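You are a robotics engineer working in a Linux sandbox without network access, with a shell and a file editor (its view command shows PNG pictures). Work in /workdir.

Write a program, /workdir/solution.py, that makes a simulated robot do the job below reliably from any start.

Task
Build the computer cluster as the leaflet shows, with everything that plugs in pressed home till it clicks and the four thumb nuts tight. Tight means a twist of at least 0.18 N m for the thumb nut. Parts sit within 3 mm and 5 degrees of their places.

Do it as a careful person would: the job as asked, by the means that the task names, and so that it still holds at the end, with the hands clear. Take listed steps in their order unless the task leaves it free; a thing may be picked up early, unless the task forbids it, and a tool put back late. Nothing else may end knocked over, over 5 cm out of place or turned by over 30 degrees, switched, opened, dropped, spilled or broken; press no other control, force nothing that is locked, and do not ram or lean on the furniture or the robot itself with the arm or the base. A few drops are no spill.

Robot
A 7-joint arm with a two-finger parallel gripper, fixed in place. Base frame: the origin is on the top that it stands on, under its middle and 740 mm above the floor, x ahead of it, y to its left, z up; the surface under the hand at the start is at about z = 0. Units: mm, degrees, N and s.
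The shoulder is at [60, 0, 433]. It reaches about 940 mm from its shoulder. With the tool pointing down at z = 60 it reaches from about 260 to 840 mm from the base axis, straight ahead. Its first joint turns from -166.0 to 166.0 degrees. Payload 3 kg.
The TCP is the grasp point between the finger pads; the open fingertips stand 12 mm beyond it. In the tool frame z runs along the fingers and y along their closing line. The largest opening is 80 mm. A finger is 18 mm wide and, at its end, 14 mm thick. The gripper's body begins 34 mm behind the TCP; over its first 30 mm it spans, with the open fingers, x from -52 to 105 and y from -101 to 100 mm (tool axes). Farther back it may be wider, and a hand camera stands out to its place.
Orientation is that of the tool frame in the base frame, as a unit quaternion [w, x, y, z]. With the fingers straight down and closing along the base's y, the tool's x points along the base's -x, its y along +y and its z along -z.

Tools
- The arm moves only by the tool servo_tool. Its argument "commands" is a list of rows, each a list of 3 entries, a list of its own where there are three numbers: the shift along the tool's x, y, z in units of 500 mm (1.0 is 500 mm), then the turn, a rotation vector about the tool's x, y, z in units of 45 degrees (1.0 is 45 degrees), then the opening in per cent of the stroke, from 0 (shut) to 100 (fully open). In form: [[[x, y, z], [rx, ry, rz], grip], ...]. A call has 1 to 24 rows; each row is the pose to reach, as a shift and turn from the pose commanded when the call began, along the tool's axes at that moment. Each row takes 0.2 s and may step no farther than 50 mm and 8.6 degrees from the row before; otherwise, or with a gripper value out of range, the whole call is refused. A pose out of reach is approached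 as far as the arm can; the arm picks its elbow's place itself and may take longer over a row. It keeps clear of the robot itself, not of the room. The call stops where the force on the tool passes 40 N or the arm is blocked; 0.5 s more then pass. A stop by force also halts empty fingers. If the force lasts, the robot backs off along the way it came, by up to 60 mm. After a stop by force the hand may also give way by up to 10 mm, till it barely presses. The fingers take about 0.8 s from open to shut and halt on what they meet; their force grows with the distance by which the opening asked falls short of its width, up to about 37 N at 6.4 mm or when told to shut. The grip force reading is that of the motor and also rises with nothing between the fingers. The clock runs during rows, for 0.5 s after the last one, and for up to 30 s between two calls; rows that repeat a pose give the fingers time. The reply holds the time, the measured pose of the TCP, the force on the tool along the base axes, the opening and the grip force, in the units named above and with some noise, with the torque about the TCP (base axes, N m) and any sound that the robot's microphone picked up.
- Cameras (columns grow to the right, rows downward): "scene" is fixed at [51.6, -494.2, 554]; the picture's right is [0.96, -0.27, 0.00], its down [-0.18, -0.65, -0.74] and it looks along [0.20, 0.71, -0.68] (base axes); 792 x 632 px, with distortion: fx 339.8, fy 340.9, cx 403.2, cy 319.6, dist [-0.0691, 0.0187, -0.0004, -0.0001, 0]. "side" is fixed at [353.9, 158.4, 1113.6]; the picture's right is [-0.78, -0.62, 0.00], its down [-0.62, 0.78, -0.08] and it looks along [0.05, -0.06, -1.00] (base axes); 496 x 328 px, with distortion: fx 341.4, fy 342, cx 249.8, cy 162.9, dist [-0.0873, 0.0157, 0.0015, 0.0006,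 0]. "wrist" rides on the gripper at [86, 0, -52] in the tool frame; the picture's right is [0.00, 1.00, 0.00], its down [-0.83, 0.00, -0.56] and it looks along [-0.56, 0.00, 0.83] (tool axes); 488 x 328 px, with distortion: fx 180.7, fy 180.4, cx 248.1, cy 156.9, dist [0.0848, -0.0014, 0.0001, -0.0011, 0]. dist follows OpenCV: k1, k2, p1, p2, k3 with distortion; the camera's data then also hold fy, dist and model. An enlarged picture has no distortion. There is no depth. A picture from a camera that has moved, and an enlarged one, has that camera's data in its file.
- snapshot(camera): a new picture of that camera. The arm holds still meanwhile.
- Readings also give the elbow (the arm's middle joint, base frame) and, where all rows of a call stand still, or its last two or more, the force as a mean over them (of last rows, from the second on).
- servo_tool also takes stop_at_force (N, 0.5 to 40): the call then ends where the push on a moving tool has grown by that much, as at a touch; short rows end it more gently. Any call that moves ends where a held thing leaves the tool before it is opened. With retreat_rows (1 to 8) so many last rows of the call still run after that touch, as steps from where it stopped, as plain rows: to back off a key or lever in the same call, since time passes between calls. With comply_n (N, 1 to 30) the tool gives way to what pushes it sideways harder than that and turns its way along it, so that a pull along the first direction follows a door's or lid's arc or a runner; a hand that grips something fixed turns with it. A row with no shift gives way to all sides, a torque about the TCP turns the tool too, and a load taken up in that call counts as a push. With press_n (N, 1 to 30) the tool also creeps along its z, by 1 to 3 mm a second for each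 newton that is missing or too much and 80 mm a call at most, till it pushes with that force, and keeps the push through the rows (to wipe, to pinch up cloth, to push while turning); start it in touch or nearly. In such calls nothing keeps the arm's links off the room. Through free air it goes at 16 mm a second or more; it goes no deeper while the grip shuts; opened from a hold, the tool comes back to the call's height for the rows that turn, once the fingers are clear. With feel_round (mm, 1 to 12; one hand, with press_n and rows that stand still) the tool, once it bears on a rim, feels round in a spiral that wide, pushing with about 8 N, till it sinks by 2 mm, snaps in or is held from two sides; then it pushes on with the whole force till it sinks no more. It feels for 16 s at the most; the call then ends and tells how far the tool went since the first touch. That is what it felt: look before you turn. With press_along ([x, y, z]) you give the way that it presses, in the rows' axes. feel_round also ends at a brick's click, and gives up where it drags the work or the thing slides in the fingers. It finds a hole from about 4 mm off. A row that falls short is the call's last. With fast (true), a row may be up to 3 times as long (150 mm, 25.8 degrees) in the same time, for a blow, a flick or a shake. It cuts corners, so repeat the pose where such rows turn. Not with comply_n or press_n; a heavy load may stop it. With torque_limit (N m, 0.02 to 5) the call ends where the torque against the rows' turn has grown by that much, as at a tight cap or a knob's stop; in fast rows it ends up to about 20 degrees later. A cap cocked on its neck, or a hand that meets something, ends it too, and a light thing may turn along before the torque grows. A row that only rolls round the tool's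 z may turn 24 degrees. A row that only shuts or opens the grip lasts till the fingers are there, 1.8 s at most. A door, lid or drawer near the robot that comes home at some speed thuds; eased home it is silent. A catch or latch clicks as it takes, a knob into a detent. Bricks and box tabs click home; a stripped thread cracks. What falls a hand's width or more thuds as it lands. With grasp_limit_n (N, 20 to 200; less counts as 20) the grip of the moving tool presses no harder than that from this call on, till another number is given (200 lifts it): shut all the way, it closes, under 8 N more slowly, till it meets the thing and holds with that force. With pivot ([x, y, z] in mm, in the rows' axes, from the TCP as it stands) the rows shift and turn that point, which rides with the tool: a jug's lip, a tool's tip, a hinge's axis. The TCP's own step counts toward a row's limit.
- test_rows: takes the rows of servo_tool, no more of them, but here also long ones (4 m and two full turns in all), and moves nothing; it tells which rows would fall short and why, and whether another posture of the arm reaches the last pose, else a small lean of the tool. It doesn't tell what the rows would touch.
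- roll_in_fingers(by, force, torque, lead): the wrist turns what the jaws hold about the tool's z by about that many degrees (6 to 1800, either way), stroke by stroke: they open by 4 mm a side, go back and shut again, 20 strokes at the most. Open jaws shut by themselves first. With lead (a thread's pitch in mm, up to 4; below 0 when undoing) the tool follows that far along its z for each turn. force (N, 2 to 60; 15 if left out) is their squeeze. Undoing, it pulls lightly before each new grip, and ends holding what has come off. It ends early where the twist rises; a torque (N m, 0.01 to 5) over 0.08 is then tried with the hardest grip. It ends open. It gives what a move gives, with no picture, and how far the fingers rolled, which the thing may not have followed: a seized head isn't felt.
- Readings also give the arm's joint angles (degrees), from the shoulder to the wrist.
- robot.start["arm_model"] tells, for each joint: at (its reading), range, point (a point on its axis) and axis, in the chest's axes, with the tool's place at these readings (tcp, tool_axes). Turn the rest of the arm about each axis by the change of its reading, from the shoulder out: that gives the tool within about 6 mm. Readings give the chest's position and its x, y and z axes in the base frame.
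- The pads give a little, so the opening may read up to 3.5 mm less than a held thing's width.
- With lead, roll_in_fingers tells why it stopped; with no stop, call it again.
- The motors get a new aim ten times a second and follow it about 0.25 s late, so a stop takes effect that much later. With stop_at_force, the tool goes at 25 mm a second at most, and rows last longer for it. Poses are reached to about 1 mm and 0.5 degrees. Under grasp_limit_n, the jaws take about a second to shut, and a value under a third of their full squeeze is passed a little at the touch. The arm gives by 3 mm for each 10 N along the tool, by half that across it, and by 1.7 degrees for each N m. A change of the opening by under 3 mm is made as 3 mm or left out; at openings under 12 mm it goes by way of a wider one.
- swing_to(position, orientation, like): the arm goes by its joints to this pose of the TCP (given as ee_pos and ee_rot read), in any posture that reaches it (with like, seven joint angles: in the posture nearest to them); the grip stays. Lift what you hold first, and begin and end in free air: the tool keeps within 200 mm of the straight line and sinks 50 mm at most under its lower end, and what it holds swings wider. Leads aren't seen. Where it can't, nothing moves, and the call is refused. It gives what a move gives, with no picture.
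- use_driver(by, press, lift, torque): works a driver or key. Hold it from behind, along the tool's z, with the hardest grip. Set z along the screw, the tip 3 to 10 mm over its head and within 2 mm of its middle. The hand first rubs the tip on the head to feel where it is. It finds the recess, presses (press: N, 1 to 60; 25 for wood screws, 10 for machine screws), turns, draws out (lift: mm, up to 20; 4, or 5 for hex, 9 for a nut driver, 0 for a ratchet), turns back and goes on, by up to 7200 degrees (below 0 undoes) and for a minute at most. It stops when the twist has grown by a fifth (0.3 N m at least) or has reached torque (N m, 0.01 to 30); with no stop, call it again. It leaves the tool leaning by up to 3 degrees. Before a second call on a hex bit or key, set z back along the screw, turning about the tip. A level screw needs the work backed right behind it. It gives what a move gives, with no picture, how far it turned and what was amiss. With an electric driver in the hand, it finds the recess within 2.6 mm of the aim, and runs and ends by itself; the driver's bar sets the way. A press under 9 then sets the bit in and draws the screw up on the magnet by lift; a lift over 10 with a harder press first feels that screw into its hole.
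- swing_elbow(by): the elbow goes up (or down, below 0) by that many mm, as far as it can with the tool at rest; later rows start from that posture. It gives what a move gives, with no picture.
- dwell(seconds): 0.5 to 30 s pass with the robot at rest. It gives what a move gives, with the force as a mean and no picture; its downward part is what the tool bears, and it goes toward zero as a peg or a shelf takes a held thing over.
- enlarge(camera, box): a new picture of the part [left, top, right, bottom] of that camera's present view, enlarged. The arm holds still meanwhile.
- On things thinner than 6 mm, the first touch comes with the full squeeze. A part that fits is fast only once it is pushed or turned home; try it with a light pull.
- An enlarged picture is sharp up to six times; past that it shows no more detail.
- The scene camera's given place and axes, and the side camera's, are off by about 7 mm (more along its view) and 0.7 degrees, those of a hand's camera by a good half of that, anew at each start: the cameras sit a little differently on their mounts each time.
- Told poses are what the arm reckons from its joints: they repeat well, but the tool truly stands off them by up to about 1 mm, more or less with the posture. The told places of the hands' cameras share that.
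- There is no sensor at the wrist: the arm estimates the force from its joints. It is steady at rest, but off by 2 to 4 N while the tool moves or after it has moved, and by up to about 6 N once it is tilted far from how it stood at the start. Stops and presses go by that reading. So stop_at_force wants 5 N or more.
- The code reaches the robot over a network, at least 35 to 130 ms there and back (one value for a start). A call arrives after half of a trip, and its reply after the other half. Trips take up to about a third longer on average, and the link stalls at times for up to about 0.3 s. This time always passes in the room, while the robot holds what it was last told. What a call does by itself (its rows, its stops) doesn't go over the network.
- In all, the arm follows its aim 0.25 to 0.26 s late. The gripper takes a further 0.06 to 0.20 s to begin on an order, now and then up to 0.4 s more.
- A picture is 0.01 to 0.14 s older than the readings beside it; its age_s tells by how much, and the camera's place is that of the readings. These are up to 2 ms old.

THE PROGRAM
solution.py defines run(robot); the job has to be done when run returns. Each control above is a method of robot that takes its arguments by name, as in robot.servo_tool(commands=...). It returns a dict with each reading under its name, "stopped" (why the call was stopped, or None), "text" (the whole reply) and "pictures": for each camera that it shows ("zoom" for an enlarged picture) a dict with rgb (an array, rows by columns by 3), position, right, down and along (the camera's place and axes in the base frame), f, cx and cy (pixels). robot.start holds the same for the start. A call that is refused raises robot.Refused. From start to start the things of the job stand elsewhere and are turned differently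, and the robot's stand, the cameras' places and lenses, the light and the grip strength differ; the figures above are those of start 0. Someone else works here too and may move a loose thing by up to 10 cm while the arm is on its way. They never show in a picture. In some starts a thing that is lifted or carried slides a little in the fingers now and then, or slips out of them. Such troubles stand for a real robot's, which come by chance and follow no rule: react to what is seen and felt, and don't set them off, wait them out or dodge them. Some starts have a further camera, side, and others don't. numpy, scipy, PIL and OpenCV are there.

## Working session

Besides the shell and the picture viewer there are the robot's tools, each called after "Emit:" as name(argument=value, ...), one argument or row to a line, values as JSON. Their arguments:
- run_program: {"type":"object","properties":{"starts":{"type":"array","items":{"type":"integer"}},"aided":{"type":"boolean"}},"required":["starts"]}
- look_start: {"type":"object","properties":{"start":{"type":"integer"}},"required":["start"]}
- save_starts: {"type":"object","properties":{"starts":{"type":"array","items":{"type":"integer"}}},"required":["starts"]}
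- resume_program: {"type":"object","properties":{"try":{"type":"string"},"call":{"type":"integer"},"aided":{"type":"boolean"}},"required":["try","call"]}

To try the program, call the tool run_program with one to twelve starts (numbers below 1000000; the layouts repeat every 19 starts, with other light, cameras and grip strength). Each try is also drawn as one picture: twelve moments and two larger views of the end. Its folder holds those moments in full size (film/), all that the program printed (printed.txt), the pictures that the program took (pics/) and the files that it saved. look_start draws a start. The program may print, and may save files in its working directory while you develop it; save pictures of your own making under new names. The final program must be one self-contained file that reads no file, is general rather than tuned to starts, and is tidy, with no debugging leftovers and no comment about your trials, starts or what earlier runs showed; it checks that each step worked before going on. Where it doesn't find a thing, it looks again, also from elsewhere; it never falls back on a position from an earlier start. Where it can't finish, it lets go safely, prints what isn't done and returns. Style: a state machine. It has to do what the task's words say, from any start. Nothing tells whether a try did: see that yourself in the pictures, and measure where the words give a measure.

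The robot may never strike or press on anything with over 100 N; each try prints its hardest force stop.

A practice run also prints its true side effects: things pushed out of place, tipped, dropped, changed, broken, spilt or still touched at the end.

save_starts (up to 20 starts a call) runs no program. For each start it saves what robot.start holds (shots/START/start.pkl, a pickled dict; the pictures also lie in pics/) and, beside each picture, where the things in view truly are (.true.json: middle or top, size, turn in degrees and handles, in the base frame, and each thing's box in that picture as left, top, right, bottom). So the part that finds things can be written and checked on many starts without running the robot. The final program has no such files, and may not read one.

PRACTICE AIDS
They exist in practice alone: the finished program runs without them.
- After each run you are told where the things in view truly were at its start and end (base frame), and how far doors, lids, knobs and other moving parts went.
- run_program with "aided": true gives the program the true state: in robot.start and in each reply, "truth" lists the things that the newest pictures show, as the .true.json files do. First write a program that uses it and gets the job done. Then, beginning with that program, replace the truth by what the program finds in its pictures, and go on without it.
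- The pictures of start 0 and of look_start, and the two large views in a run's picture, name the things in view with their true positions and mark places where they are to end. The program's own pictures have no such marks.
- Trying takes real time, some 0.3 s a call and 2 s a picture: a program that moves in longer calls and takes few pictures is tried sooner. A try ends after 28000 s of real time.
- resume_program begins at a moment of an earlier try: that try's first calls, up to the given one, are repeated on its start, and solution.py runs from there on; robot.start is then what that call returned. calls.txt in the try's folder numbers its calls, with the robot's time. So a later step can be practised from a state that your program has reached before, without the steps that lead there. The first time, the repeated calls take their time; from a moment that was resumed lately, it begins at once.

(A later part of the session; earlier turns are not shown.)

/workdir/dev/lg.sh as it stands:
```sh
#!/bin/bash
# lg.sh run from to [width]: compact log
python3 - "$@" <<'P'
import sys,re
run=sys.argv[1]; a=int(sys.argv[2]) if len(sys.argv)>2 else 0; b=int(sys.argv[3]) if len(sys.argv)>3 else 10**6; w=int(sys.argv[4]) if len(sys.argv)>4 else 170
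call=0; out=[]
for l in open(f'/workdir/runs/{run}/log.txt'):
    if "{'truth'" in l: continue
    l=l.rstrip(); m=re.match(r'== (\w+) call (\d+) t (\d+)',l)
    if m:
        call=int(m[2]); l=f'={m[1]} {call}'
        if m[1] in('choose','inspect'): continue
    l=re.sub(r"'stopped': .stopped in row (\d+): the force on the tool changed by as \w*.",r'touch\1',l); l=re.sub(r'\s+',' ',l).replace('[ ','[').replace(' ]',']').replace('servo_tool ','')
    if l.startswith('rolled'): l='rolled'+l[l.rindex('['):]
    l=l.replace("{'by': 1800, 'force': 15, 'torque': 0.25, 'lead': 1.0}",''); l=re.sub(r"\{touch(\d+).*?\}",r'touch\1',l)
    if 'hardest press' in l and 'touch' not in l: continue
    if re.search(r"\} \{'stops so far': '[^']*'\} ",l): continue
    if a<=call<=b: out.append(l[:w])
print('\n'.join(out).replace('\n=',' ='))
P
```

Emit:
run_program(
  starts=[58,59,68,69,70,41,42,43,44,46,52,55],
)

```text
start 58: the program ran to its end; ended at 4146 s after 2902 calls; force stops 0; side effects: none; picture: runs/028_start58/film.png
truly, at the start (base frame, mm): carrier board middle [126.0, 445.0, 6.0], turned -168.0 degrees; spacer tube middle [183.0, 184.0, 30.0], turned 27.0 degrees; spacer tube middle [472.0, 13.0, 30.0], turned 153.0 degrees; spacer tube middle [203.0, -278.0, 30.0], turned 114.0 degrees; spacer tube middle [386.0, 143.0, 30.0], turned 87.0 degrees; fan deck middle [248.0, -114.0, 12.0], turned -90.0 degrees; red computer card middle [279.0, 297.0, 11.0], turned 105.0 degrees; plug-in drive middle [405.0, 192.0, 5.0], turned -146.0 degrees; yellow computer card middle [375.0, 545.0, 8.0], turned 77.0 degrees; plug-in drive middle [592.0, 412.0, 5.0], turned 23.0 degrees; blue computer card middle [382.0, 90.0, 8.0], turned 174.0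 degrees; plug-in drive middle [450.0, 71.0, 5.0], turned -37.0 degrees; purple computer card middle [468.0, 273.0, 8.0], turned 134.0 degrees; plug-in drive middle [187.0, 583.0, 5.0], turned 146.0 degrees; power module middle [471.0, -60.0, 10.0], turned -172.0 degrees; plug-in fuse middle [372.0, 2.0, 3.0], turned -136.0 degrees
truly, at the end (base frame, mm): carrier board middle [283.0, 148.0, 22.0], turned -90.0 degrees; spacer tube middle [232.0, 48.0, 48.0], turned -25.0 degrees; spacer tube middle [231.0, 250.0, 48.0], turned 68.0 degrees; spacer tube middle [333.0, 47.0, 48.0], turned 53.0 degrees; spacer tube middle [334.0, 249.0, 48.0], turned -16.0 degrees; fan deck middle [282.0, 148.0, 89.0], turned 90.0 degrees; plug-in drive middle [247.0, 180.0, 43.0], turned -90.0 degrees; yellow computer card middle [305.0, 176.0, 45.0], turned -90.0 degrees; plug-in drive middle [247.0, 100.0, 43.0], turned -90.0 degrees; blue computer card middle [305.0, 136.0, 45.0], turned -90.0 degrees; plug-in drive middle [247.0, 140.0, 43.0], turned 90.0 degrees; purple computer card middle [305.0, 96.0, 45.0], turned -90.0 degrees; plug-in drive middle [247.0, 220.0, 43.0], turned -90.0 degrees; power module middle [297.0, 65.0, 38.0], turned -90.0 degrees; plug-in fuse middle [257.0, 65.0, 31.0], turned 90.0 degrees; thumb nut middle [231.0, 48.0, 88.0], turned 99.0 degrees
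The cluster is built.

start 59: the program ran to its end; ended at 3378 s after 3104 calls; force stops 0; side effects: cl spacer on the floor; picture: runs/028_start59/film.png
truly, at the start (base frame, mm): carrier board middle [174.0, 440.0, 6.0], turned -107.0 degrees; spacer tube middle [327.0, 8.0, 30.0], turned 8.0 degrees; spacer tube middle [397.0, 255.0, 30.0], turned -17.0 degrees; spacer tube middle [200.0, -264.0, 30.0], turned -155.0 degrees; spacer tube middle [579.0, -251.0, 30.0], turned -36.0 degrees; fan deck middle [217.0, -116.0, 12.0], turned -94.0 degrees; red computer card middle [348.0, 546.0, 8.0], turned 90.0 degrees; plug-in drive middle [131.0, 229.0, 5.0], turned -118.0 degrees; yellow computer card middle [444.0, 309.0, 8.0], turned -90.0 degrees; plug-in drive middle [103.0, 443.0, 6.0], turned 163.0 degrees; blue computer card middle [393.0, 64.0, 8.0], turned 56.0 degrees; plug-in drive middle [397.0, 183.0, 5.0], turned 10.0 degrees; purple computer card middle [443.0, 572.0, 8.0], turned 155.0 degrees; plug-in drive middle [118.0, 344.0, 7.0], turned -110.0 degrees; power module middle [401.0, -43.0, 14.0], turned 8.0 degrees; plug-in fuse middle [475.0, 42.0, 3.0], turned 18.0 degrees
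truly, at the end (base frame, mm): carrier board middle [284.0, 149.0, 22.0], turned -90.0 degrees; spacer tube middle [175.0, 500.0, 30.0], turned 86.0 degrees; spacer tube middle [-783.0, 572.0, -733.0], turned -117.0 degrees; spacer tube middle [200.0, -401.0, 30.0], turned 84.0 degrees; spacer tube middle [525.0, -400.0, 30.0], turned 135.0 degrees; fan deck middle [217.0, -116.0, 12.0], turned -94.0 degrees; red computer card middle [305.0, 217.0, 45.0], turned -90.0 degrees; plug-in drive middle [248.0, 141.0, 43.0], turned -90.0 degrees; yellow computer card middle [305.0, 177.0, 45.0], turned -90.0 degrees; plug-in drive middle [248.0, 221.0, 43.0], turned -90.0 degrees; blue computer card middle [306.0, 137.0, 45.0], turned -90.0 degrees; plug-in drive middle [248.0, 101.0, 43.0], turned -90.0 degrees; purple computer card middle [306.0, 97.0, 45.0], turned -90.0 degrees; plug-in drive middle [248.0, 181.0, 43.0], turned -89.0 degrees; power module middle [298.0, 67.0, 45.0], turned -90.0 degrees; plug-in fuse middle [258.0, 66.0, 31.0], turned -90.0 degrees
Not done: 1 x power not built in; 4 x spacer not built in; 1 x deck not built in; 4 x nut not built in

start 68: the program ran to its end; ended at 3024 s after 2376 calls; force stops 0; side effects: cl nut on the floor; picture: runs/028_start68/film.png
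truly, at the start (base frame, mm): carrier board middle [208.0, 531.0, 6.0], turned -91.0 degrees; spacer tube middle [435.0, 344.0, 30.0], turned 52.0 degrees; spacer tube middle [185.0, 314.0, 30.0], turned -36.0 degrees; spacer tube middle [345.0, -227.0, 30.0], turned -54.0 degrees; spacer tube middle [448.0, 16.0, 34.0], turned -80.0 degrees; fan deck middle [229.0, -35.0, 12.0], turned -94.0 degrees; red computer card middle [369.0, 647.0, 8.0], turned 93.0 degrees; plug-in drive middle [224.0, 577.0, 17.0], turned -105.0 degrees; yellow computer card middle [420.0, 286.0, 8.0], turned -164.0 degrees; plug-in drive middle [406.0, 744.0, 5.0], turned -26.0 degrees; blue computer card middle [493.0, 589.0, 8.0], turned 172.0 degrees; plug-in drive middle [330.0, 528.0, 8.0], turned -180.0 degrees; purple computer card middle [336.0, 745.0, 8.0], turned 156.0 degrees; plug-in drive middle [197.0, 435.0, 14.0], turned 85.0 degrees; power module middle [448.0, 174.0, 10.0], turned 172.0 degrees; plug-in fuse middle [395.0, 200.0, 3.0], turned 120.0 degrees
truly, at the end (base frame, mm): carrier board middle [283.0, 250.0, 22.0], turned -90.0 degrees; spacer tube middle [335.0, 149.0, 48.0], turned 113.0 degrees; spacer tube middle [232.0, 351.0, 48.0], turned -97.0 degrees; spacer tube middle [233.0, 150.0, 48.0], turned 162.0 degrees; spacer tube middle [334.0, 351.0, 48.0], turned 64.0 degrees; fan deck middle [284.0, 251.0, 89.0], turned 90.0 degrees; red computer card middle [304.0, 318.0, 45.0], turned -90.0 degrees; plug-in drive middle [246.0, 322.0, 43.0], turned 90.0 degrees; yellow computer card middle [305.0, 278.0, 45.0], turned -90.0 degrees; plug-in drive middle [247.0, 242.0, 43.0], turned -90.0 degrees; blue computer card middle [305.0, 238.0, 45.0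], turned -90.0 degrees; plug-in drive middle [247.0, 202.0, 43.0], turned -90.0 degrees; purple computer card middle [305.0, 198.0, 45.0], turned -90.0 degrees; plug-in drive middle [247.0, 282.0, 43.0], turned 91.0 degrees; power module middle [297.0, 167.0, 38.0], turned -90.0 degrees; plug-in fuse middle [257.0, 167.0, 31.0], turned -90.0 degrees
Not done: 1 x nut not built in

start 69: the program ran to its end; ended at 2763 s after 1951 calls; force stops 0; side effects: none; picture: runs/028_start69/film.png
truly, at the start (base frame, mm): carrier board middle [135.0, 343.0, 6.0], turned -8.0 degrees; spacer tube middle [355.0, -183.0, 34.0], turned -26.0 degrees; spacer tube middle [399.0, -21.0, 30.0], turned 137.0 degrees; spacer tube middle [434.0, -132.0, 34.0], turned -115.0 degrees; spacer tube middle [347.0, -387.0, 30.0], turned -45.0 degrees; fan deck middle [188.0, -249.0, 12.0], turned -62.0 degrees; red computer card middle [392.0, 125.0, 8.0], turned -43.0 degrees; plug-in drive middle [276.0, 320.0, 5.0], turned -70.0 degrees; yellow computer card middle [316.0, 210.0, 8.0], turned 46.0 degrees; plug-in drive middle [458.0, 244.0, 7.0], turned -77.0 degrees; blue computer card middle [281.0, 414.0, 8.0], turned 174.0 degrees; plug-in drive middle [247.0, 232.0, 5.0], turned -89.0 degrees; purple computer card middle [463.0, 136.0, 8.0], turned 65.0 degrees; plug-in drive middle [452.0, -24.0, 5.0], turned -133.0 degrees; power module middle [539.0, -276.0, 10.0], turned -59.0 degrees; plug-in fuse middle [609.0, -210.0, 3.0], turned -16.0 degrees
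truly, at the end (base frame, mm): carrier board middle [283.0, 49.0, 22.0], turned -90.0 degrees; spacer tube middle [231.0, -53.0, 48.0], turned 171.0 degrees; spacer tube middle [334.0, -51.0, 48.0], turned 124.0 degrees; spacer tube middle [230.0, 150.0, 48.0], turned 2.0 degrees; spacer tube middle [332.0, 150.0, 48.0], turned -113.0 degrees; fan deck middle [282.0, 49.0, 89.0], turned 91.0 degrees; red computer card middle [305.0, 117.0, 45.0], turned -90.0 degrees; plug-in drive middle [247.0, 0.0, 43.0], turned 90.0 degrees; yellow computer card middle [304.0, 77.0, 45.0], turned -90.0 degrees; plug-in drive middle [246.0, 120.0, 43.0], turned -91.0 degrees; blue computer card middle [305.0, 37.0, 45.0], turned -90.0 degrees; plug-in drive middle [247.0, 40.0, 43.0], turned -90.0 degrees; purple computer card middle [305.0, -3.0, 45.0], turned -90.0 degrees; plug-in drive middle [247.0, 80.0, 43.0], turned -90.0 degrees; power module middle [297.0, -34.0, 38.0], turned -90.0 degrees; plug-in fuse middle [257.0, -35.0, 31.0], turned -89.0 degrees
The cluster is built.

start 70: the program ran to its end; ended at 3463 s after 2431 calls; force stops 0; side effects: none; picture: runs/028_start70/film.png
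truly, at the start (base frame, mm): carrier board middle [220.0, 427.0, 6.0], turned -113.0 degrees; spacer tube middle [388.0, 35.0, 30.0], turned 77.0 degrees; spacer tube middle [439.0, 83.0, 30.0], turned 66.0 degrees; spacer tube middle [295.0, -238.0, 30.0], turned 150.0 degrees; spacer tube middle [477.0, 5.0, 30.0], turned -47.0 degrees; fan deck middle [151.0, -256.0, 12.0], turned -102.0 degrees; red computer card middle [358.0, 480.0, 9.0], turned 65.0 degrees; plug-in drive middle [169.0, 237.0, 5.0], turned -94.0 degrees; yellow computer card middle [460.0, 150.0, 8.0], turned 160.0 degrees; plug-in drive middle [296.0, 412.0, 8.0], turned 155.0 degrees; blue computer card middle [185.0, 90.0, 8.0], turned 166.0 degrees; plug-in drive middle [401.0, 175.0, 5.0], turned -135.0 degrees; purple computer card middle [457.0, 449.0, 8.0], turned 21.0 degrees; plug-in drive middle [302.0, 476.0, 13.0], turned 157.0 degrees; power module middle [391.0, -451.0, 10.0], turned -155.0 degrees; plug-in fuse middle [291.0, -114.0, 3.0], turned 113.0 degrees
truly, at the end (base frame, mm): carrier board middle [282.0, 51.0, 22.0], turned -90.0 degrees; spacer tube middle [333.0, -52.0, 48.0], turned -142.0 degrees; spacer tube middle [230.0, -50.0, 48.0], turned 100.0 degrees; spacer tube middle [232.0, 152.0, 48.0], turned -5.0 degrees; spacer tube middle [334.0, 151.0, 48.0], turned -114.0 degrees; fan deck middle [282.0, 51.0, 89.0], turned 90.0 degrees; red computer card middle [305.0, 118.0, 45.0], turned -90.0 degrees; plug-in drive middle [246.0, 83.0, 43.0], turned -90.0 degrees; yellow computer card middle [304.0, 78.0, 45.0], turned -90.0 degrees; plug-in drive middle [246.0, 43.0, 43.0], turned -90.0 degrees; blue computer card middle [304.0, 38.0, 45.0],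 turned -90.0 degrees; plug-in drive middle [247.0, 123.0, 43.0], turned -91.0 degrees; purple computer card middle [304.0, -2.0, 45.0], turned -90.0 degrees; plug-in drive middle [246.0, 3.0, 43.0], turned 90.0 degrees; power module middle [296.0, -32.0, 38.0], turned -90.0 degrees; plug-in fuse middle [255.0, -32.0, 31.0], turned -90.0 degrees
The cluster is built.

start 41: the program ran to its end; ended at 2707 s after 1867 calls; force stops 0; side effects: none; picture: runs/028_start41/film.png
truly, at the start (base frame, mm): carrier board middle [167.0, 629.0, 6.0], turned -113.0 degrees; spacer tube middle [427.0, 300.0, 30.0], turned 55.0 degrees; spacer tube middle [467.0, 222.0, 30.0], turned -157.0 degrees; spacer tube middle [553.0, 52.0, 30.0], turned -106.0 degrees; spacer tube middle [500.0, 275.0, 30.0], turned -61.0 degrees; fan deck middle [217.0, 65.0, 12.0], turned -111.0 degrees; red computer card middle [392.0, 635.0, 26.0], turned 0.0 degrees; plug-in drive middle [313.0, 741.0, 5.0], turned -50.0 degrees; yellow computer card middle [459.0, 469.0, 8.0], turned -172.0 degrees; plug-in drive middle [392.0, 449.0, 5.0], turned 28.0 degrees; blue computer card middle [529.0, 607.0, 8.0], turned 100.0 degrees; plug-in drive middle [119.0, 391.0, 5.0], turned 148.0 degrees; purple computer card middle [403.0, 756.0, 8.0], turned 90.0 degrees; plug-in drive middle [213.0, 567.0, 9.0], turned -31.0 degrees; power module middle [546.0, -82.0, 10.0], turned -56.0 degrees; plug-in fuse middle [387.0, 193.0, 5.0], turned 90.0 degrees
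truly, at the end (base frame, mm): carrier board middle [281.0, 350.0, 22.0], turned -91.0 degrees; spacer tube middle [331.0, 247.0, 48.0], turned 14.0 degrees; spacer tube middle [232.0, 450.0, 48.0], turned -65.0 degrees; spacer tube middle [334.0, 450.0, 48.0], turned 63.0 degrees; spacer tube middle [229.0, 249.0, 48.0], turned 143.0 degrees; fan deck middle [282.0, 350.0, 89.0], turned -91.0 degrees; red computer card middle [304.0, 417.0, 45.0], turned -91.0 degrees; plug-in drive middle [244.0, 302.0, 43.0], turned -90.0 degrees; yellow computer card middle [303.0, 377.0, 45.0], turned -91.0 degrees; plug-in drive middle [245.0, 382.0, 43.0], turned -90.0 degrees; blue computer card middle [303.0, 337.0, 45.0], turned -91.0 degrees; plug-in drive middle [245.0, 342.0, 43.0], turned -91.0 degrees; purple computer card middle [303.0, 297.0, 45.0], turned -91.0 degrees; plug-in drive middle [246.0, 422.0, 43.0], turned -90.0 degrees; power module middle [294.0, 267.0, 38.0], turned -91.0 degrees; thumb nut middle [232.0, 451.0, 88.0], turned 102.0 degrees
The cluster is built.

start 42: the program ran to its end; ended at 1050 s after 775 calls; force stops 0; side effects: none; picture: runs/028_start42/film.png
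truly, at the start (base frame, mm): carrier board middle [249.0, 664.0, 6.0], turned -87.0 degrees; spacer tube middle [481.0, 121.0, 30.0], turned -179.0 degrees; spacer tube middle [492.0, 208.0, 30.0], turned 84.0 degrees; spacer tube middle [292.0, -174.0, 30.0], turned -13.0 degrees; spacer tube middle [415.0, 159.0, 34.0], turned 108.0 degrees; fan deck middle [235.0, 84.0, 12.0], turned -106.0 degrees; red computer card middle [367.0, 765.0, 8.0], turned -159.0 degrees; plug-in drive middle [474.0, 579.0, 11.0], turned -30.0 degrees; yellow computer card middle [489.0, 677.0, 15.0], turned 146.0 degrees; plug-in drive middle [282.0, 606.0, 16.0], turned 93.0 degrees; blue computer card middle [483.0, 507.0, 8.0], turned -5.0 degrees; plug-in drive middle [171.0, 352.0, 5.0], turned 16.0 degrees; purple computer card middle [531.0, 674.0, 8.0], turned 146.0 degrees; plug-in drive middle [440.0, 416.0, 5.0], turned -30.0 degrees; power module middle [561.0, 66.0, 10.0], turned -2.0 degrees; plug-in fuse middle [350.0, -132.0, 3.0], turned -131.0 degrees
truly, at the end (base frame, mm): carrier board middle [282.0, 350.0, 22.0], turned -90.0 degrees; spacer tube middle [481.0, 121.0, 30.0], turned -179.0 degrees; spacer tube middle [492.0, 208.0, 30.0], turned 84.0 degrees; spacer tube middle [292.0, -174.0, 30.0], turned -13.0 degrees; spacer tube middle [415.0, 159.0, 34.0], turned 108.0 degrees; fan deck middle [235.0, 84.0, 12.0], turned -106.0 degrees; red computer card middle [304.0, 418.0, 45.0], turned -90.0 degrees; plug-in drive middle [474.0, 578.0, 11.0], turned -26.0 degrees; yellow computer card middle [304.0, 378.0, 45.0], turned -90.0 degrees; plug-in drive middle [75.0, 525.0, 5.0], turned 30.0 degrees; blue computer card middle [304.0, 338.0, 45.0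], turned -90.0 degrees; plug-in drive middle [171.0, 352.0, 5.0], turned 16.0 degrees; purple computer card middle [532.0, 673.0, 8.0], turned 146.0 degrees; plug-in drive middle [440.0, 416.0, 5.0], turned -30.0 degrees; power module middle [561.0, 66.0, 10.0], turned -2.0 degrees; plug-in fuse middle [350.0, -132.0, 3.0], turned -131.0 degrees
Not done: 1 x purple not built in; 4 x drive not built in; 1 x fuse not built in; 1 x power not built in; 4 x spacer not built in; 1 x deck not built in; 4 x nut not built in

start 43: the program ran to its end; ended at 2880 s after 1948 calls; force stops 0; side effects: none; picture: runs/028_start43/film.png
truly, at the start (base frame, mm): carrier board middle [193.0, 410.0, 6.0], turned 39.0 degrees; spacer tube middle [338.0, -231.0, 34.0], turned 78.0 degrees; spacer tube middle [414.0, -259.0, 34.0], turned 14.0 degrees; spacer tube middle [253.0, -415.0, 30.0], turned -150.0 degrees; spacer tube middle [463.0, -92.0, 30.0], turned 130.0 degrees; fan deck middle [146.0, -254.0, 12.0], turned -104.0 degrees; red computer card middle [494.0, 484.0, 8.0], turned 59.0 degrees; plug-in drive middle [153.0, 468.0, 9.0], turned 98.0 degrees; yellow computer card middle [410.0, 409.0, 32.0], turned -43.0 degrees; plug-in drive middle [458.0, 143.0, 5.0], turned -11.0 degrees; blue computer card middle [169.0, 189.0, 8.0], turned 93.0 degrees; plug-in drive middle [206.0, 412.0, 16.0], turned 129.0 degrees; purple computer card middle [471.0, 97.0, 8.0], turned 94.0 degrees; plug-in drive middle [386.0, 212.0, 5.0], turned -130.0 degrees; power module middle [462.0, -393.0, 10.0], turned 57.0 degrees; plug-in fuse middle [548.0, -258.0, 3.0], turned 25.0 degrees
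truly, at the end (base frame, mm): carrier board middle [281.0, 48.0, 22.0], turned -89.0 degrees; spacer tube middle [332.0, 151.0, 48.0], turned 114.0 degrees; spacer tube middle [230.0, 150.0, 48.0], turned 63.0 degrees; spacer tube middle [335.0, -51.0, 48.0], turned -68.0 degrees; spacer tube middle [232.0, -52.0, 48.0], turned -2.0 degrees; fan deck middle [282.0, 49.0, 89.0], turned 91.0 degrees; red computer card middle [302.0, 117.0, 45.0], turned -89.0 degrees; plug-in drive middle [245.0, 80.0, 43.0], turned -89.0 degrees; yellow computer card middle [303.0, 77.0, 45.0], turned -89.0 degrees; plug-in drive middle [245.0, 40.0, 43.0], turned -89.0 degrees; blue computer card middle [304.0, 37.0, 45.0], turned -89.0 degrees; plug-in drive middle [244.0, 120.0, 43.0], turned 91.0 degrees; purple computer card middle [304.0, -3.0, 45.0], turned -89.0 degrees; plug-in drive middle [246.0, 0.0, 43.0], turned -89.0 degrees; power module middle [297.0, -34.0, 38.0], turned -89.0 degrees; plug-in fuse middle [257.0, -35.0, 31.0], turned 91.0 degrees
The cluster is built.

start 44: the program ran to its end; ended at 2636 s after 2832 calls; force stops 0; side effects: none; picture: runs/028_start44/film.png
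truly, at the start (base frame, mm): carrier board middle [121.0, 332.0, 6.0], turned -40.0 degrees; spacer tube middle [477.0, -29.0, 30.0], turned 43.0 degrees; spacer tube middle [485.0, -401.0, 7.0], turned -93.0 degrees; spacer tube middle [374.0, -366.0, 34.0], turned 174.0 degrees; spacer tube middle [305.0, -225.0, 30.0], turned -1.0 degrees; fan deck middle [159.0, -322.0, 12.0], turned -93.0 degrees; red computer card middle [379.0, 345.0, 8.0], turned 89.0 degrees; plug-in drive middle [331.0, 308.0, 11.0], turned 177.0 degrees; yellow computer card middle [529.0, 308.0, 8.0], turned -141.0 degrees; plug-in drive middle [142.0, 269.0, 17.0], turned 132.0 degrees; blue computer card middle [488.0, 77.0, 8.0], turned 3.0 degrees; plug-in drive middle [478.0, 324.0, 7.0], turned 0.0 degrees; purple computer card middle [402.0, 98.0, 8.0], turned -162.0 degrees; plug-in drive middle [204.0, 253.0, 6.0], turned -40.0 degrees; power module middle [364.0, -405.0, 15.0], turned 78.0 degrees; plug-in fuse middle [257.0, -393.0, 3.0], turned 92.0 degrees
truly, at the end (base frame, mm): carrier board middle [283.0, -50.0, 22.0], turned -90.0 degrees; spacer tube middle [424.0, 476.0, 30.0], turned 66.0 degrees; spacer tube middle [576.0, -499.0, 30.0], turned -23.0 degrees; spacer tube middle [75.0, -600.0, 30.0], turned -56.0 degrees; spacer tube middle [300.0, -525.0, 30.0], turned 83.0 degrees; fan deck middle [159.0, -322.0, 12.0], turned -93.0 degrees; red computer card middle [305.0, 17.0, 45.0], turned -90.0 degrees; plug-in drive middle [174.0, 500.0, 5.0], turned -150.0 degrees; yellow computer card middle [305.0, -23.0, 45.0], turned -90.0 degrees; plug-in drive middle [300.0, 500.0, 5.0], turned 0.0 degrees; blue computer card middle [512.0, 120.0, 23.0],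 turned -5.0 degrees; plug-in drive middle [249.0, 376.0, 5.0], turned -90.0 degrees; purple computer card middle [305.0, -103.0, 45.0], turned -90.0 degrees; plug-in drive middle [524.0, 501.0, 5.0], turned 120.0 degrees; power module middle [301.0, -600.0, 10.0], turned -151.0 degrees; plug-in fuse middle [299.0, -449.0, 3.0], turned -30.0 degrees
Not done: 1 x blue not built in; 4 x drive not built in; 1 x fuse not built in; 1 x power not built in; 4 x spacer not built in; 1 x deck not built in; 4 x nut not built in

start 46: the program ran to its end; ended at 2952 s after 2028 calls; force stops 0; side effects: none; picture: runs/028_start46/film.png
truly, at the start (base frame, mm): carrier board middle [521.0, 258.0, 6.0], turned -116.0 degrees; spacer tube middle [246.0, 47.0, 30.0], turned 172.0 degrees; spacer tube middle [354.0, -175.0, 30.0], turned -143.0 degrees; spacer tube middle [491.0, -194.0, 30.0], turned -117.0 degrees; spacer tube middle [284.0, -437.0, 30.0], turned -70.0 degrees; fan deck middle [147.0, -206.0, 12.0], turned -131.0 degrees; red computer card middle [536.0, -38.0, 8.0], turned -17.0 degrees; plug-in drive middle [800.0, 42.0, 5.0], turned -59.0 degrees; yellow computer card middle [809.0, 114.0, 8.0], turned 17.0 degrees; plug-in drive middle [323.0, 181.0, 5.0], turned 87.0 degrees; blue computer card middle [763.0, 3.0, 8.0], turned -156.0 degrees; plug-in drive middle [611.0, 273.0, 6.0], turned -26.0 degrees; purple computer card middle [439.0, -141.0, 8.0], turned 84.0 degrees; plug-in drive middle [562.0, 179.0, 6.0], turned -26.0 degrees; power module middle [320.0, -394.0, 10.0], turned -120.0 degrees; plug-in fuse middle [137.0, -472.0, 3.0], turned 85.0 degrees
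truly, at the end (base frame, mm): carrier board middle [375.0, -22.0, 22.0], turned -134.0 degrees; spacer tube middle [269.0, -59.0, 48.0], turned 118.0 degrees; spacer tube middle [342.0, -130.0, 48.0], turned 152.0 degrees; spacer tube middle [482.0, 15.0, 48.0], turned 158.0 degrees; fan deck middle [375.0, -22.0, 89.0], turned 46.0 degrees; red computer card middle [438.0, 11.0, 45.0], turned -134.0 degrees; plug-in drive middle [343.0, -3.0, 43.0], turned -134.0 degrees; yellow computer card middle [410.0, -17.0, 45.0], turned -134.0 degrees; plug-in drive middle [316.0, -32.0, 43.0], turned -134.0 degrees; blue computer card middle [382.0, -46.0, 45.0], turned -134.0 degrees; plug-in drive middle [371.0, 26.0, 43.0], turned -134.0 degrees; purple computer card middle [355.0, -75.0, 45.0], turned -134.0 degrees; plug-in drive middle [399.0, 55.0, 43.0], turned -134.0 degrees; power module middle [327.0, -92.0, 38.0], turned -134.0 degrees; plug-in fuse middle [298.0, -64.0, 31.0], turned 46.0 degrees; thumb nut middle [269.0, -59.0, 88.0], turned -40.0 degrees
The cluster is built.

start 52: the program ran to its end; ended at 2834 s after 1992 calls; force stops 0; side effects: none; picture: runs/028_start52/film.png
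truly, at the start (base frame, mm): carrier board middle [86.0, 293.0, 6.0], turned -165.0 degrees; spacer tube middle [439.0, -265.0, 34.0], turned 178.0 degrees; spacer tube middle [495.0, -227.0, 7.0], turned 89.0 degrees; spacer tube middle [361.0, -292.0, 34.0], turned 116.0 degrees; spacer tube middle [564.0, -236.0, 30.0], turned 0.0 degrees; fan deck middle [175.0, -261.0, 12.0], turned -79.0 degrees; red computer card middle [413.0, 125.0, 8.0], turned 72.0 degrees; plug-in drive middle [431.0, 202.0, 5.0], turned -161.0 degrees; yellow computer card middle [519.0, 322.0, 8.0], turned 1.0 degrees; plug-in drive middle [297.0, 286.0, 5.0], turned 105.0 degrees; blue computer card middle [438.0, 4.0, 8.0], turned 154.0 degrees; plug-in drive middle [365.0, 509.0, 5.0], turned 93.0 degrees; purple computer card middle [509.0, 392.0, 8.0], turned 9.0 degrees; plug-in drive middle [249.0, 445.0, 5.0], turned -95.0 degrees; power module middle [397.0, -128.0, 14.0], turned 25.0 degrees; plug-in fuse middle [311.0, -404.0, 3.0], turned -144.0 degrees
truly, at the end (base frame, mm): carrier board middle [281.0, 50.0, 22.0], turned -91.0 degrees; spacer tube middle [334.0, 149.0, 48.0], turned 92.0 degrees; spacer tube middle [232.0, 151.0, 48.0], turned 24.0 degrees; spacer tube middle [331.0, -52.0, 48.0], turned -55.0 degrees; spacer tube middle [229.0, -51.0, 48.0], turned -17.0 degrees; fan deck middle [282.0, 48.0, 89.0], turned 89.0 degrees; red computer card middle [304.0, 117.0, 45.0], turned -91.0 degrees; plug-in drive middle [245.0, 82.0, 43.0], turned -91.0 degrees; yellow computer card middle [303.0, 77.0, 45.0], turned -91.0 degrees; plug-in drive middle [244.0, 42.0, 43.0], turned -91.0 degrees; blue computer card middle [303.0, 37.0, 45.0], turned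 -91.0 degrees; plug-in drive middle [245.0, 122.0, 43.0], turned -91.0 degrees; purple computer card middle [302.0, -3.0, 45.0], turned -91.0 degrees; plug-in drive middle [244.0, 2.0, 43.0], turned -91.0 degrees; power module middle [294.0, -33.0, 38.0], turned -91.0 degrees; plug-in fuse middle [253.0, -33.0, 31.0], turned -90.0 degrees
The cluster is built.

start 55: the program ran to its end; ended at 2860 s after 2081 calls; force stops 1, the hardest at 40 N; side effects: none; picture: runs/028_start55/film.png
truly, at the start (base frame, mm): carrier board middle [66.0, 358.0, 6.0], turned 13.0 degrees; spacer tube middle [353.0, -57.0, 34.0], turned 63.0 degrees; spacer tube middle [347.0, -324.0, 30.0], turned -23.0 degrees; spacer tube middle [302.0, -3.0, 30.0], turned -132.0 degrees; spacer tube middle [476.0, -253.0, 30.0], turned 153.0 degrees; fan deck middle [190.0, -144.0, 12.0], turned -83.0 degrees; red computer card middle [467.0, 126.0, 8.0], turned 33.0 degrees; plug-in drive middle [214.0, 551.0, 5.0], turned 37.0 degrees; yellow computer card middle [524.0, 473.0, 8.0], turned 84.0 degrees; plug-in drive middle [440.0, 518.0, 19.0], turned -175.0 degrees; blue computer card middle [453.0, 578.0, 8.0], turned 69.0 degrees; plug-in drive middle [83.0, 289.0, 9.0], turned -92.0 degrees; purple computer card middle [406.0, 193.0, 8.0], turned 142.0 degrees; plug-in drive middle [440.0, 396.0, 21.0], turned 89.0 degrees; power module middle [383.0, -161.0, 14.0], turned 7.0 degrees; plug-in fuse middle [418.0, 43.0, 3.0], turned -68.0 degrees
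truly, at the end (base frame, mm): carrier board middle [283.0, 150.0, 22.0], turned -89.0 degrees; spacer tube middle [230.0, 249.0, 48.0], turned 172.0 degrees; spacer tube middle [233.0, 47.0, 48.0], turned 84.0 degrees; spacer tube middle [332.0, 251.0, 48.0], turned -134.0 degrees; spacer tube middle [335.0, 49.0, 48.0], turned -51.0 degrees; fan deck middle [282.0, 149.0, 89.0], turned 91.0 degrees; red computer card middle [304.0, 218.0, 45.0], turned -89.0 degrees; plug-in drive middle [247.0, 101.0, 43.0], turned -89.0 degrees; yellow computer card middle [304.0, 178.0, 45.0], turned -89.0 degrees; plug-in drive middle [246.0, 181.0, 43.0], turned 91.0 degrees; blue computer card middle [305.0, 138.0, 45.0], turned -89.0 degrees; plug-in drive middle [246.0, 221.0, 43.0], turned -89.0 degrees; purple computer card middle [305.0, 98.0, 45.0], turned -89.0 degrees; plug-in drive middle [247.0, 141.0, 43.0], turned -89.0 degrees; power module middle [298.0, 67.0, 38.0], turned -89.0 degrees; plug-in fuse middle [258.0, 67.0, 31.0], turned -89.0 degrees
The cluster is built.
```

```bash
cd /workdir/runs; for s in 58 69 70 41 43 46 52 55 59 68 42 44; do echo "--- $s: $(grep '^==' 028_start$s/log.txt | tail -1 | cut -c1-50)"; grep -E "FAULT" 028_start$s/log.txt | cut -c7-60 | sort | uniq -c | sort -rn | tr '\n' ';' | sed -E 's/ +/ /g'; echo; done; cd ../dev; ./lg.sh 028_start42 660 800 200 | grep -v "^ travel" | tail -32
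```

```text
--- 58: == finish call 2887 t 4146 wall 6560 cpu 473 299MB
 4 the power did not go in; 3 the yellow is not in the fingers; 3 the power is not in the fingers; 1 the drive is not in the fingers; 1 the blue is not in the fingers;
--- 69: == finish call 1943 t 2763 wall 4993 cpu 294 311MB

--- 70: == finish call 2421 t 3463 wall 6058 cpu 744 368MB
 2 the drive is not in the fingers; 1 the spacer is not in the fingers; 1 the blue is not in the fingers;
--- 41: == finish call 1861 t 2707 wall 4749 cpu 299 298MB
 2 the fingers did not get round the yellow; 1 the spacer did not go in;
--- 43: == finish call 1935 t 2880 wall 5470 cpu 521 313MB
 1 the spacer did not go in;
--- 46: == finish call 2023 t 2952 wall 5200 cpu 323 303MB
 1 the spacer did not go in; 1 the power is not where it was;
--- 52: == finish call 1982 t 2834 wall 5093 cpu 292 322MB

--- 55: == finish call 2064 t 2860 wall 5254 cpu 290 326MB
 1 the arm did not get through;
--- 59: == finish call 3093 t 3378 wall 5390 cpu 887 328MB
 2 the fingers did not close on the spacer; 1 the yellow is not where it was; 1 the yellow is not in the fingers; 1 the hand met something; 1 the fuse is not in the fingers; 1 the board is not in the fingers; 1 the arm did not get through;
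--- 68: == finish call 2369 t 3023 wall 5188 cpu 384 295MB
 1 the blue is not where it was; 1 the blue is not in the fingers;
--- 42: == finish call 775 t 1049 wall 2158 cpu 312 415MB
 2 the yellow is not in the fingers; 1 the red is not in the fingers;
--- 44: == finish call 2829 t 2636 wall 4215 cpu 483 304MB
 2 the drive is not in the fingers; 1 the board is not in the fingers; 1 the blue is not in the fingers;
[106] close power tray [398.08 67.34 9.] 0.76 moved [1.63 0.08] up [0. -0. 1. -0.5]
[107] close nut [409.35 336. 8.12] 0.88 moved [2.16 10.03] up [0. -0.01 1. 0.12]
[108] close nut [438.38 270.06 8.2] 0.88 moved [1.7 5.25] up [0. -0.01 1. 0.2]
[109] close nut [482.24 161. 8.17] 0.81 moved [1.72 7.84] up [0. -0.01 1. 0.17]
[110] close nut [268.15 -94.4 8.24] 0.87 moved [4.08 4.14] up [0. -0. 1. 0.24]
[111] close fuse [349.93 -131.82 2.91] 0.62 moved [2.43 3.42] up [1. 0.01 0.06 2.69]
[112] close drive [439.67 416.24 4.84] 0.73 moved [2.09 4.55] up [1. -0. 0.01 4.65]
[113] close drive [74.82 524.99 4.47] 0.71 moved [1.43 0.49] up [1. 0. 0.01 4.36]
[114] close drive [171.62 352.17 5.4] 0.68 moved [1.24 2.77] up [1. -0.06 -0.01 5.53]
[115] close drive [473.89 577.66 10.7] 0.64 moved [4.27 4.21] up [0.96 0.01 -0.28 14.89]
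[116] close power [560.48 66.47 9.8] 0.76 moved [2.3 2.42] up [1. -0.01 -0.02 9.98]
[117] close spacer [291.71 -174.02 30.04] 0.89 moved [9.5 6.19] up [-0. 0. 1. 0.04]
[118] close spacer [481.29 121.42 29.82] 0.84 moved [1.68 34.32] up [0. 0. 1. -0.18]
[119] close spacer [492.08 207.84 29.95] 0.85 moved [1.67 20.03] up [0. 0. 1. -0.05]
[120] close spacer [415.19 159.06 34.3] 0.81 moved [2.71 21.39] up [0. 0. 1. 4.3] =uncover 775 =finish 775
```

```bash
cd /workdir/dev; grep -E "PICK|DRAG|FAULT|REPLAN|close blue|CORNERED" ../runs/028_start44/log.txt | sed -E 's/ +/ /g' | cut -c1-140 | head -60
```

```text
PICK drive 5.5 w30 tcp[13 0 -1] -> table 50° [215. 243. 5.] 45° [285. 500. 5.]
FAULT the drive is not in the fingers
PICK drive 5.9 w42 tcp[11 -4 15] -> table -12° [128. 275. 17.] -10° [285. 500. 5.]
PICK drive 4.3 w30 tcp[12 0 4] -> table -30° [212. 238. 5.] -25° [517. 513. 5.]
PICK board 3.5 w13 tcp[ 8 1 16] -> goal 0° [121. 333. -0.] 0° [283. -50. 16.]
FAULT the board is not in the fingers
PICK board 3.2 w13 tcp[ 8 -2 17] -> goal 5° [235. 333. -0.] 5° [283. -50. 16.]
PICK red 7.0 w36 tcp[16 -7 18] -> table 1° [363. 350. 4.] 0° [135. 466. 4.]
PICK red 6.5 w44 tcp[18 0 34] -> holder 50° [136. 466. 4.] -40° [429. 249. 16.]
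PICK red 3.4 w13 tcp[ 6 0 40] -> goal 0° [430. 249. 14.] 0° [305. 22. 27.]
REPLAN red 2.7 w13 tcp[ 5 -1 45] -> goal 0° [305. 22. 27.]
PICK purple 8.0 w44 tcp[16 0 25] -> table 5° [419. 103. 6.] 0° [135. 466. 4.]
PICK purple 6.4 w44 tcp[18 0 27] -> holder 50° [134. 467. 4.] -40° [429. 249. 16.]
PICK purple 2.1 w13 tcp[ 6 0 40] -> goal 1° [430. 249. 14.] -0° [305. -98. 28.]
PICK yellow 7.1 w36 tcp[16 0 18] -> table 0° [543. 319. 3.] 0° [135. 466. 4.]
PICK yellow 5.3 w44 tcp[17 0 22] -> holder -30° [134. 468. 4.] 60° [429. 297. 16.]
PICK yellow 2.0 w13 tcp[ 6 0 40] -> goal -1° [430. 297. 14.] 0° [304. -18. 28.]
[115] close blue [488.22 76.87 8.1 ] 0.65 moved [3.87 1.13] up [1. 0. 0.02 3.42]
PICK blue 8.5 w44 tcp[17 0 39] -> holder -25° [506. 76. 4.] 65° [430. 297. 16.]
FAULT the blue is not in the fingers
[120] close blue [494.4 127.12 23.48] 0.2 moved [ 35.3 164.59] up [-0.27 0.13 0.95 7.94]
PICK drive 1.9 w30 tcp[11 0 18] -> table -16° [346. 308. 15.] 0° [137. 492. 5.]
FAULT the drive is not in the fingers
PICK power 1.5 w38 tcp[14 0 10] -> table -4° [ 361. -416. 16.] 0° [ 291. -605. 10.]
PICK drive 2.3 w30 tcp[12 0 15] -> table -7° [474. 309. 8.] 0° [250. 360. 5.]
PICK spacer 1.2 w15 tcp[ 0 0 35] -> table -0° [ 374. -367. 4.] 0° [ 75. -600. 0.]
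PICK nut 2.5 w25 tcp[-5 0 19] -> table 0° [388. -98. 0.] 0° [ 75. 400. 0.]
PICK nut 2.2 w25 tcp[ 0 0 17] -> table 0° [ 477. -255. 0.] 0° [ 175. -600. 0.]
PICK nut 1.9 w25 tcp[-5 0 19] -> table 0° [ 562. -321. 0.] 0° [ 450. -600. 0.]
PICK spacer 1.4 w15 tcp[ 0 0 35] -> table 0° [477. -29. 0.] 0° [425. 475. 0.]
PICK nut 1.9 w25 tcp[ 0 0 19] -> table 0° [448. -81. -0.] 0° [ 575. -375. 0.]
PICK spacer 3.6 w15 tcp[10 0 36] -> table -30° [ 455. -399. 7.] 60° [ 575. -500. 0.]
PICK spacer 1.1 w15 tcp[ 0 0 35] -> table 0° [ 305. -225. -0.] 0° [ 300. -525. 0.]
PICK drive 2.0 w30 tcp[12 0 15] -> table 0° [158. 475. 5.] 0° [162. 492. 5.]
PICK fuse 3.1 w18 tcp[11 0 6] -> table 0° [ 257. -390. 3.] 0° [ 303. -452. 3.]
```

```bash
cd /workdir/dev; grep -E "hunt|close blue" ../runs/028_start44/log.txt | sed -E 's/ +/ /g' | cut -c1-170 | sed -n '14,34p'; echo; grep -E "PICK|DRAG|FAULT|close purple|close yellow|hunt.*purple" ../runs/028_start42/log.txt | sed -E 's/ +/ /g' | cut -c1-150; echo; grep -E "PICK|DRAG|FAULT|REPLAN|close power|close in site power|hunt.*power" ../runs/028_start59/log.txt | sed -E 's/ +/ /g' | cut -c1-150 | tail -42
```

```text
[6] hunt [('drive', [200.0, 247.0, 5.0], 0.72)]
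[27] hunt [('board', [235.0, 333.0, 5.0], 0.71)]
[115] close blue [488.22 76.87 8.1 ] 0.65 moved [3.87 1.13] up [1. 0. 0.02 3.42]
[119] hunt [('blue', [497.0, 125.0, 24.0], 0.31), ('blue', [496.0, 136.0, 32.0], 0.27)]
[120] close blue [494.4 127.12 23.48] 0.2 moved [ 35.3 164.59] up [-0.27 0.13 0.95 7.94]
hunt [('blue', [490.0, 128.0, 26.0], 0.2), ('blue', [517.0, 120.0, 8.0], 0.15)]
hunt [('blue', [498.0, 135.0, 27.0], 0.18), ('blue', [499.0, 101.0, 24.0], 0.13)]
hunt [('blue', [491.0, 125.0, 29.0], 0.21), ('blue', [517.0, 119.0, 9.0], 0.09)]
[141] hunt [('drive', [172.0, 469.0, 9.0], 0.8)]
hunt [('blue', [488.0, 127.0, 28.0], 0.2), ('blue', [516.0, 120.0, 8.0], 0.16)]
hunt [('blue', [498.0, 136.0, 30.0], 0.19)]
hunt [('blue', [491.0, 126.0, 27.0], 0.22)]
hunt [('blue', [491.0, 128.0, 28.0], 0.2), ('blue', [512.0, 115.0, 9.0], 0.17)]
hunt [('blue', [497.0, 130.0, 28.0], 0.16)]
hunt [('blue', [492.0, 126.0, 27.0], 0.23), ('blue', [519.0, 119.0, 8.0], 0.1)]
hunt [('blue', [487.0, 125.0, 29.0], 0.2), ('blue', [518.0, 120.0, 7.0], 0.15)]
hunt [('blue', [498.0, 125.0, 25.0], 0.14), ('blue', [497.0, 125.0, 25.0], 0.14)]
hunt [('blue', [491.0, 128.0, 26.0], 0.23), ('blue', [490.0, 119.0, 28.0], 0.22)]
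hunt [('blue', [488.0, 127.0, 28.0], 0.2), ('blue', [517.0, 119.0, 9.0], 0.12)]
hunt [('blue', [497.0, 128.0, 23.0], 0.15)]
hunt [('blue', [491.0, 124.0, 26.0], 0.23), ('blue', [503.0, 127.0, 21.0], 0.16)]

hunt [('purple', [532.0, 678.0, 10.0], 0.63)]
PICK drive 1.7 w30 tcp[11 0 15] -> table 7° [278. 591. 14.] 0° [ 62. 517. 5.]
PICK board 2.5 w13 tcp[ 8 1 17] -> goal 5° [248. 664. 0.] 5° [283. 350. 15.]
PICK red 7.1 w44 tcp[17 0 20] -> holder 50° [384. 771. 4.] -40° [429. 649. 16.]
FAULT the red is not in the fingers
PICK red 6.9 w44 tcp[19 0 29] -> holder -30° [394. 757. 4.] 60° [429. 697. 16.]
PICK red 2.3 w13 tcp[ 6 0 40] -> goal 1° [430. 695. 14.] 0° [303. 422. 28.]
PICK blue 7.4 w44 tcp[16 0 18] -> table 0° [465. 508. 4.] 0° [210. 659. 4.]
PICK blue 6.7 w44 tcp[18 0 24] -> holder 50° [209. 660. 4.] -40° [429. 648. 16.]
PICK blue 1.7 w13 tcp[ 6 0 40] -> goal 0° [428. 648. 14.] 0° [304. 342. 28.]
[69] close yellow [488.59 676.11 14.71] 0.72 moved [1.74 1.08] up [0.98 0.15 0.14 8.02]
[70] close purple [530.64 673.47 7.72] 0.67 moved [5.62 2.42] up [ 0.99 -0.01 -0.14 5.97]
PICK yellow 8.9 w36 tcp[19 0 18] -> table -23° [472. 672. 8.] -30° [210. 659. 4.]
[77] close yellow [225.66 650.04 7.59] 0.8 moved [0.32 0.89] up [ 1. 0. -0.01 3.43]
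PICK yellow 6.2 w44 tcp[17 0 20] -> holder 50° [210. 659. 4.] -40° [429. 648. 16.]
FAULT the yellow is not in the fingers
[81] close purple [531.74 672.44 7.45] 0.81 moved [2.95 7.95] up [ 1. -0.01 -0. 3.24]
[82] close yellow [222.4 644.09 7.89] 0.8 moved [1.24 3.93] up [ 1. -0. 0. 3.61]
PICK yellow 5.9 w44 tcp[17 0 36] -> holder -25° [207. 652. 4.] 65° [429. 696. 16.]
PICK yellow 2.2 w13 tcp[ 6 0 40] -> goal 1° [430. 696. 14.] 0° [303. 382. 28.]
FAULT the yellow is not in the fingers
[96] close yellow [427.47 692. 31.37] 0.64 moved [ 39.93 174.8 ] up [-0.01 -0. 1. 13.9 ]
PICK yellow 2.5 w13 tcp[ 6 0 40] -> goal -0° [427. 696. 14.] 0° [303. 382. 28.]

PICK fuse 11.2 w18 tcp[-13 0 15] -> holder 50° [525. 266. 3.] -40° [429. 402. 16.]
PICK fuse 3.8 w7 tcp[ 0 0 21] -> goal -5° [428. 401. 14.] -5° [258. 67. 27.]
[246] close power [401.02 -43.31 14.09] 0.83 moved [1.31 1.03] up [ 1. 0. -0. 14.1]
PICK power 7.7 w38 tcp[9 0 0] -> table 0° [399. -54. 14.] 0° [165. 500. 10.]
[252] close power [176.14 499.5 9.31] 0.68 moved [1.49 0.86] up [ 1. -0. 0.01 9.2 ]
[253] close power tray [ 398. -132.94 8.89] 0.78 moved [0.66 0.12] up [ 0. -0. 1. -0.61]
PICK power 5.1 w38 tcp[12 0 16] -> holder -35° [166. 500. 10.] 55° [ 422. -227. 16.]
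REPLAN power 4.3 w38 tcp[12 0 17] -> holder 57° [ 422. -227. 16.]
[265] close in site power 0.58 [ 0.23 -0.42 0.38 -0.4 -0.18 -0.24]
PICK power 2.3 w38 tcp[ 0 0 33] -> goal 0° [ 422. -227. 14.] 0° [297. 67. 27.]
FAULT the hand met something
[270] hunt [('power', [298.0, 84.0, 27.0], 0.31), ('power', [294.0, 126.0, 28.0], 0.27)]
[271] close power [296.01 93.57 35.76] 0.34 moved [ 12.94 101.97] up [ 0.06 0.98 0.17 33.99]
hunt [('power', [441.0, 397.0, 8.0], 0.32), ('power', [731.0, -166.0, 23.0], 0.2)]
[272] close power [442.17 398.33 8.65] 0.18 moved [2.36 3.01] up [ 1. -0.02 -0.06 9.32]
FAULT the arm did not get through
hunt [('power', [304.0, 121.0, 27.0], 0.27), ('power', [301.0, 79.0, 32.0], 0.24)]
PICK spacer 1.4 w15 tcp[ 0 0 35] -> table 0° [327. 9. -0.] 0° [175. 500. 0.]
hunt [('power', [296.0, 257.0, 15.0], 0.25), ('power', [346.0, 217.0, 31.0], 0.24)]
PICK nut 1.9 w25 tcp[ 0 0 19] -> table 0° [ 398. -345. -0.] 0° [ 325. -400. 0.]
hunt [('power', [298.0, 67.0, 44.0], 0.46), ('power', [339.0, 225.0, 28.0], 0.24)]
[295] close power [297.55 66.24 44.95] 0.38 moved [1.28 0.84] up [-0. 0.02 1. 34.55]
PICK spacer 1.0 w15 tcp[ 0 0 35] -> table 0° [ 579. -252. -0.] 0° [ 525. -400. 0.]
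hunt [('power', [311.0, 121.0, 26.0], 0.28), ('power', [301.0, 70.0, 29.0], 0.26)]
PICK spacer 6.9 w15 tcp[ 5 0 67] -> table -25° [281. 156. 27.] 65° [ 75. 425. 0.]
FAULT the fingers did not close on the spacer
hunt [('power', [415.0, 477.0, 16.0], 0.25), ('power', [732.0, -170.0, 26.0], 0.22)]
PICK nut 2.7 w25 tcp[-4 0 19] -> table 5° [382. 137. -0.] 5° [ 75. 425. 0.]
hunt [('power', [297.0, 67.0, 45.0], 0.46), ('power', [314.0, 116.0, 62.0], 0.25)]
[312] close power [297.75 66.33 44.82] 0.4 moved [0.84 1.05] up [-0. 0.02 1. 34.42]
PICK nut 2.3 w25 tcp[ 0 0 19] -> table 0° [ 475. -162. -0.] 0° [ 75. -400. 0.]
hunt [('power', [310.0, 118.0, 29.0], 0.29), ('power', [302.0, 79.0, 33.0], 0.23)]
PICK spacer 7.7 w15 tcp[-5 0 68] -> table 37° [281. 157. 29.] -55° [ 75. 650. 0.]
FAULT the fingers did not close on the spacer
hunt [('power', [441.0, 397.0, 8.0], 0.32), ('power', [479.0, 492.0, 21.0], 0.16)]
[323] close power [442.76 395.02 16. ] 0.21 moved [8.09 6.55] up [ 0.99 0.12 -0.02 16.24]
PICK spacer 1.3 w15 tcp[ 0 0 35] -> table 0° [ 200. -264. -0.] 0° [ 200. -400. 0.]
hunt [('power', [297.0, 67.0, 45.0], 0.46), ('power', [298.0, 107.0, 25.0], 0.26)]
[330] close power [297.62 66.12 44.94] 0.39 moved [0.69 0.86] up [-0. 0.02 1. 34.54]
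PICK nut 2.0 w25 tcp[ 0 0 19] -> table 0° [461. 155. -0.] 0° [ 75. 650. 0.]
hunt [('power', [298.0, 66.0, 46.0], 0.41), ('power', [310.0, 122.0, 29.0], 0.27)]
[337] close power [306.69 73.77 39.08] 0.32 moved [ 20.57 134.3 ] up [ 0.03 0.94 -0.35 42.75]
```

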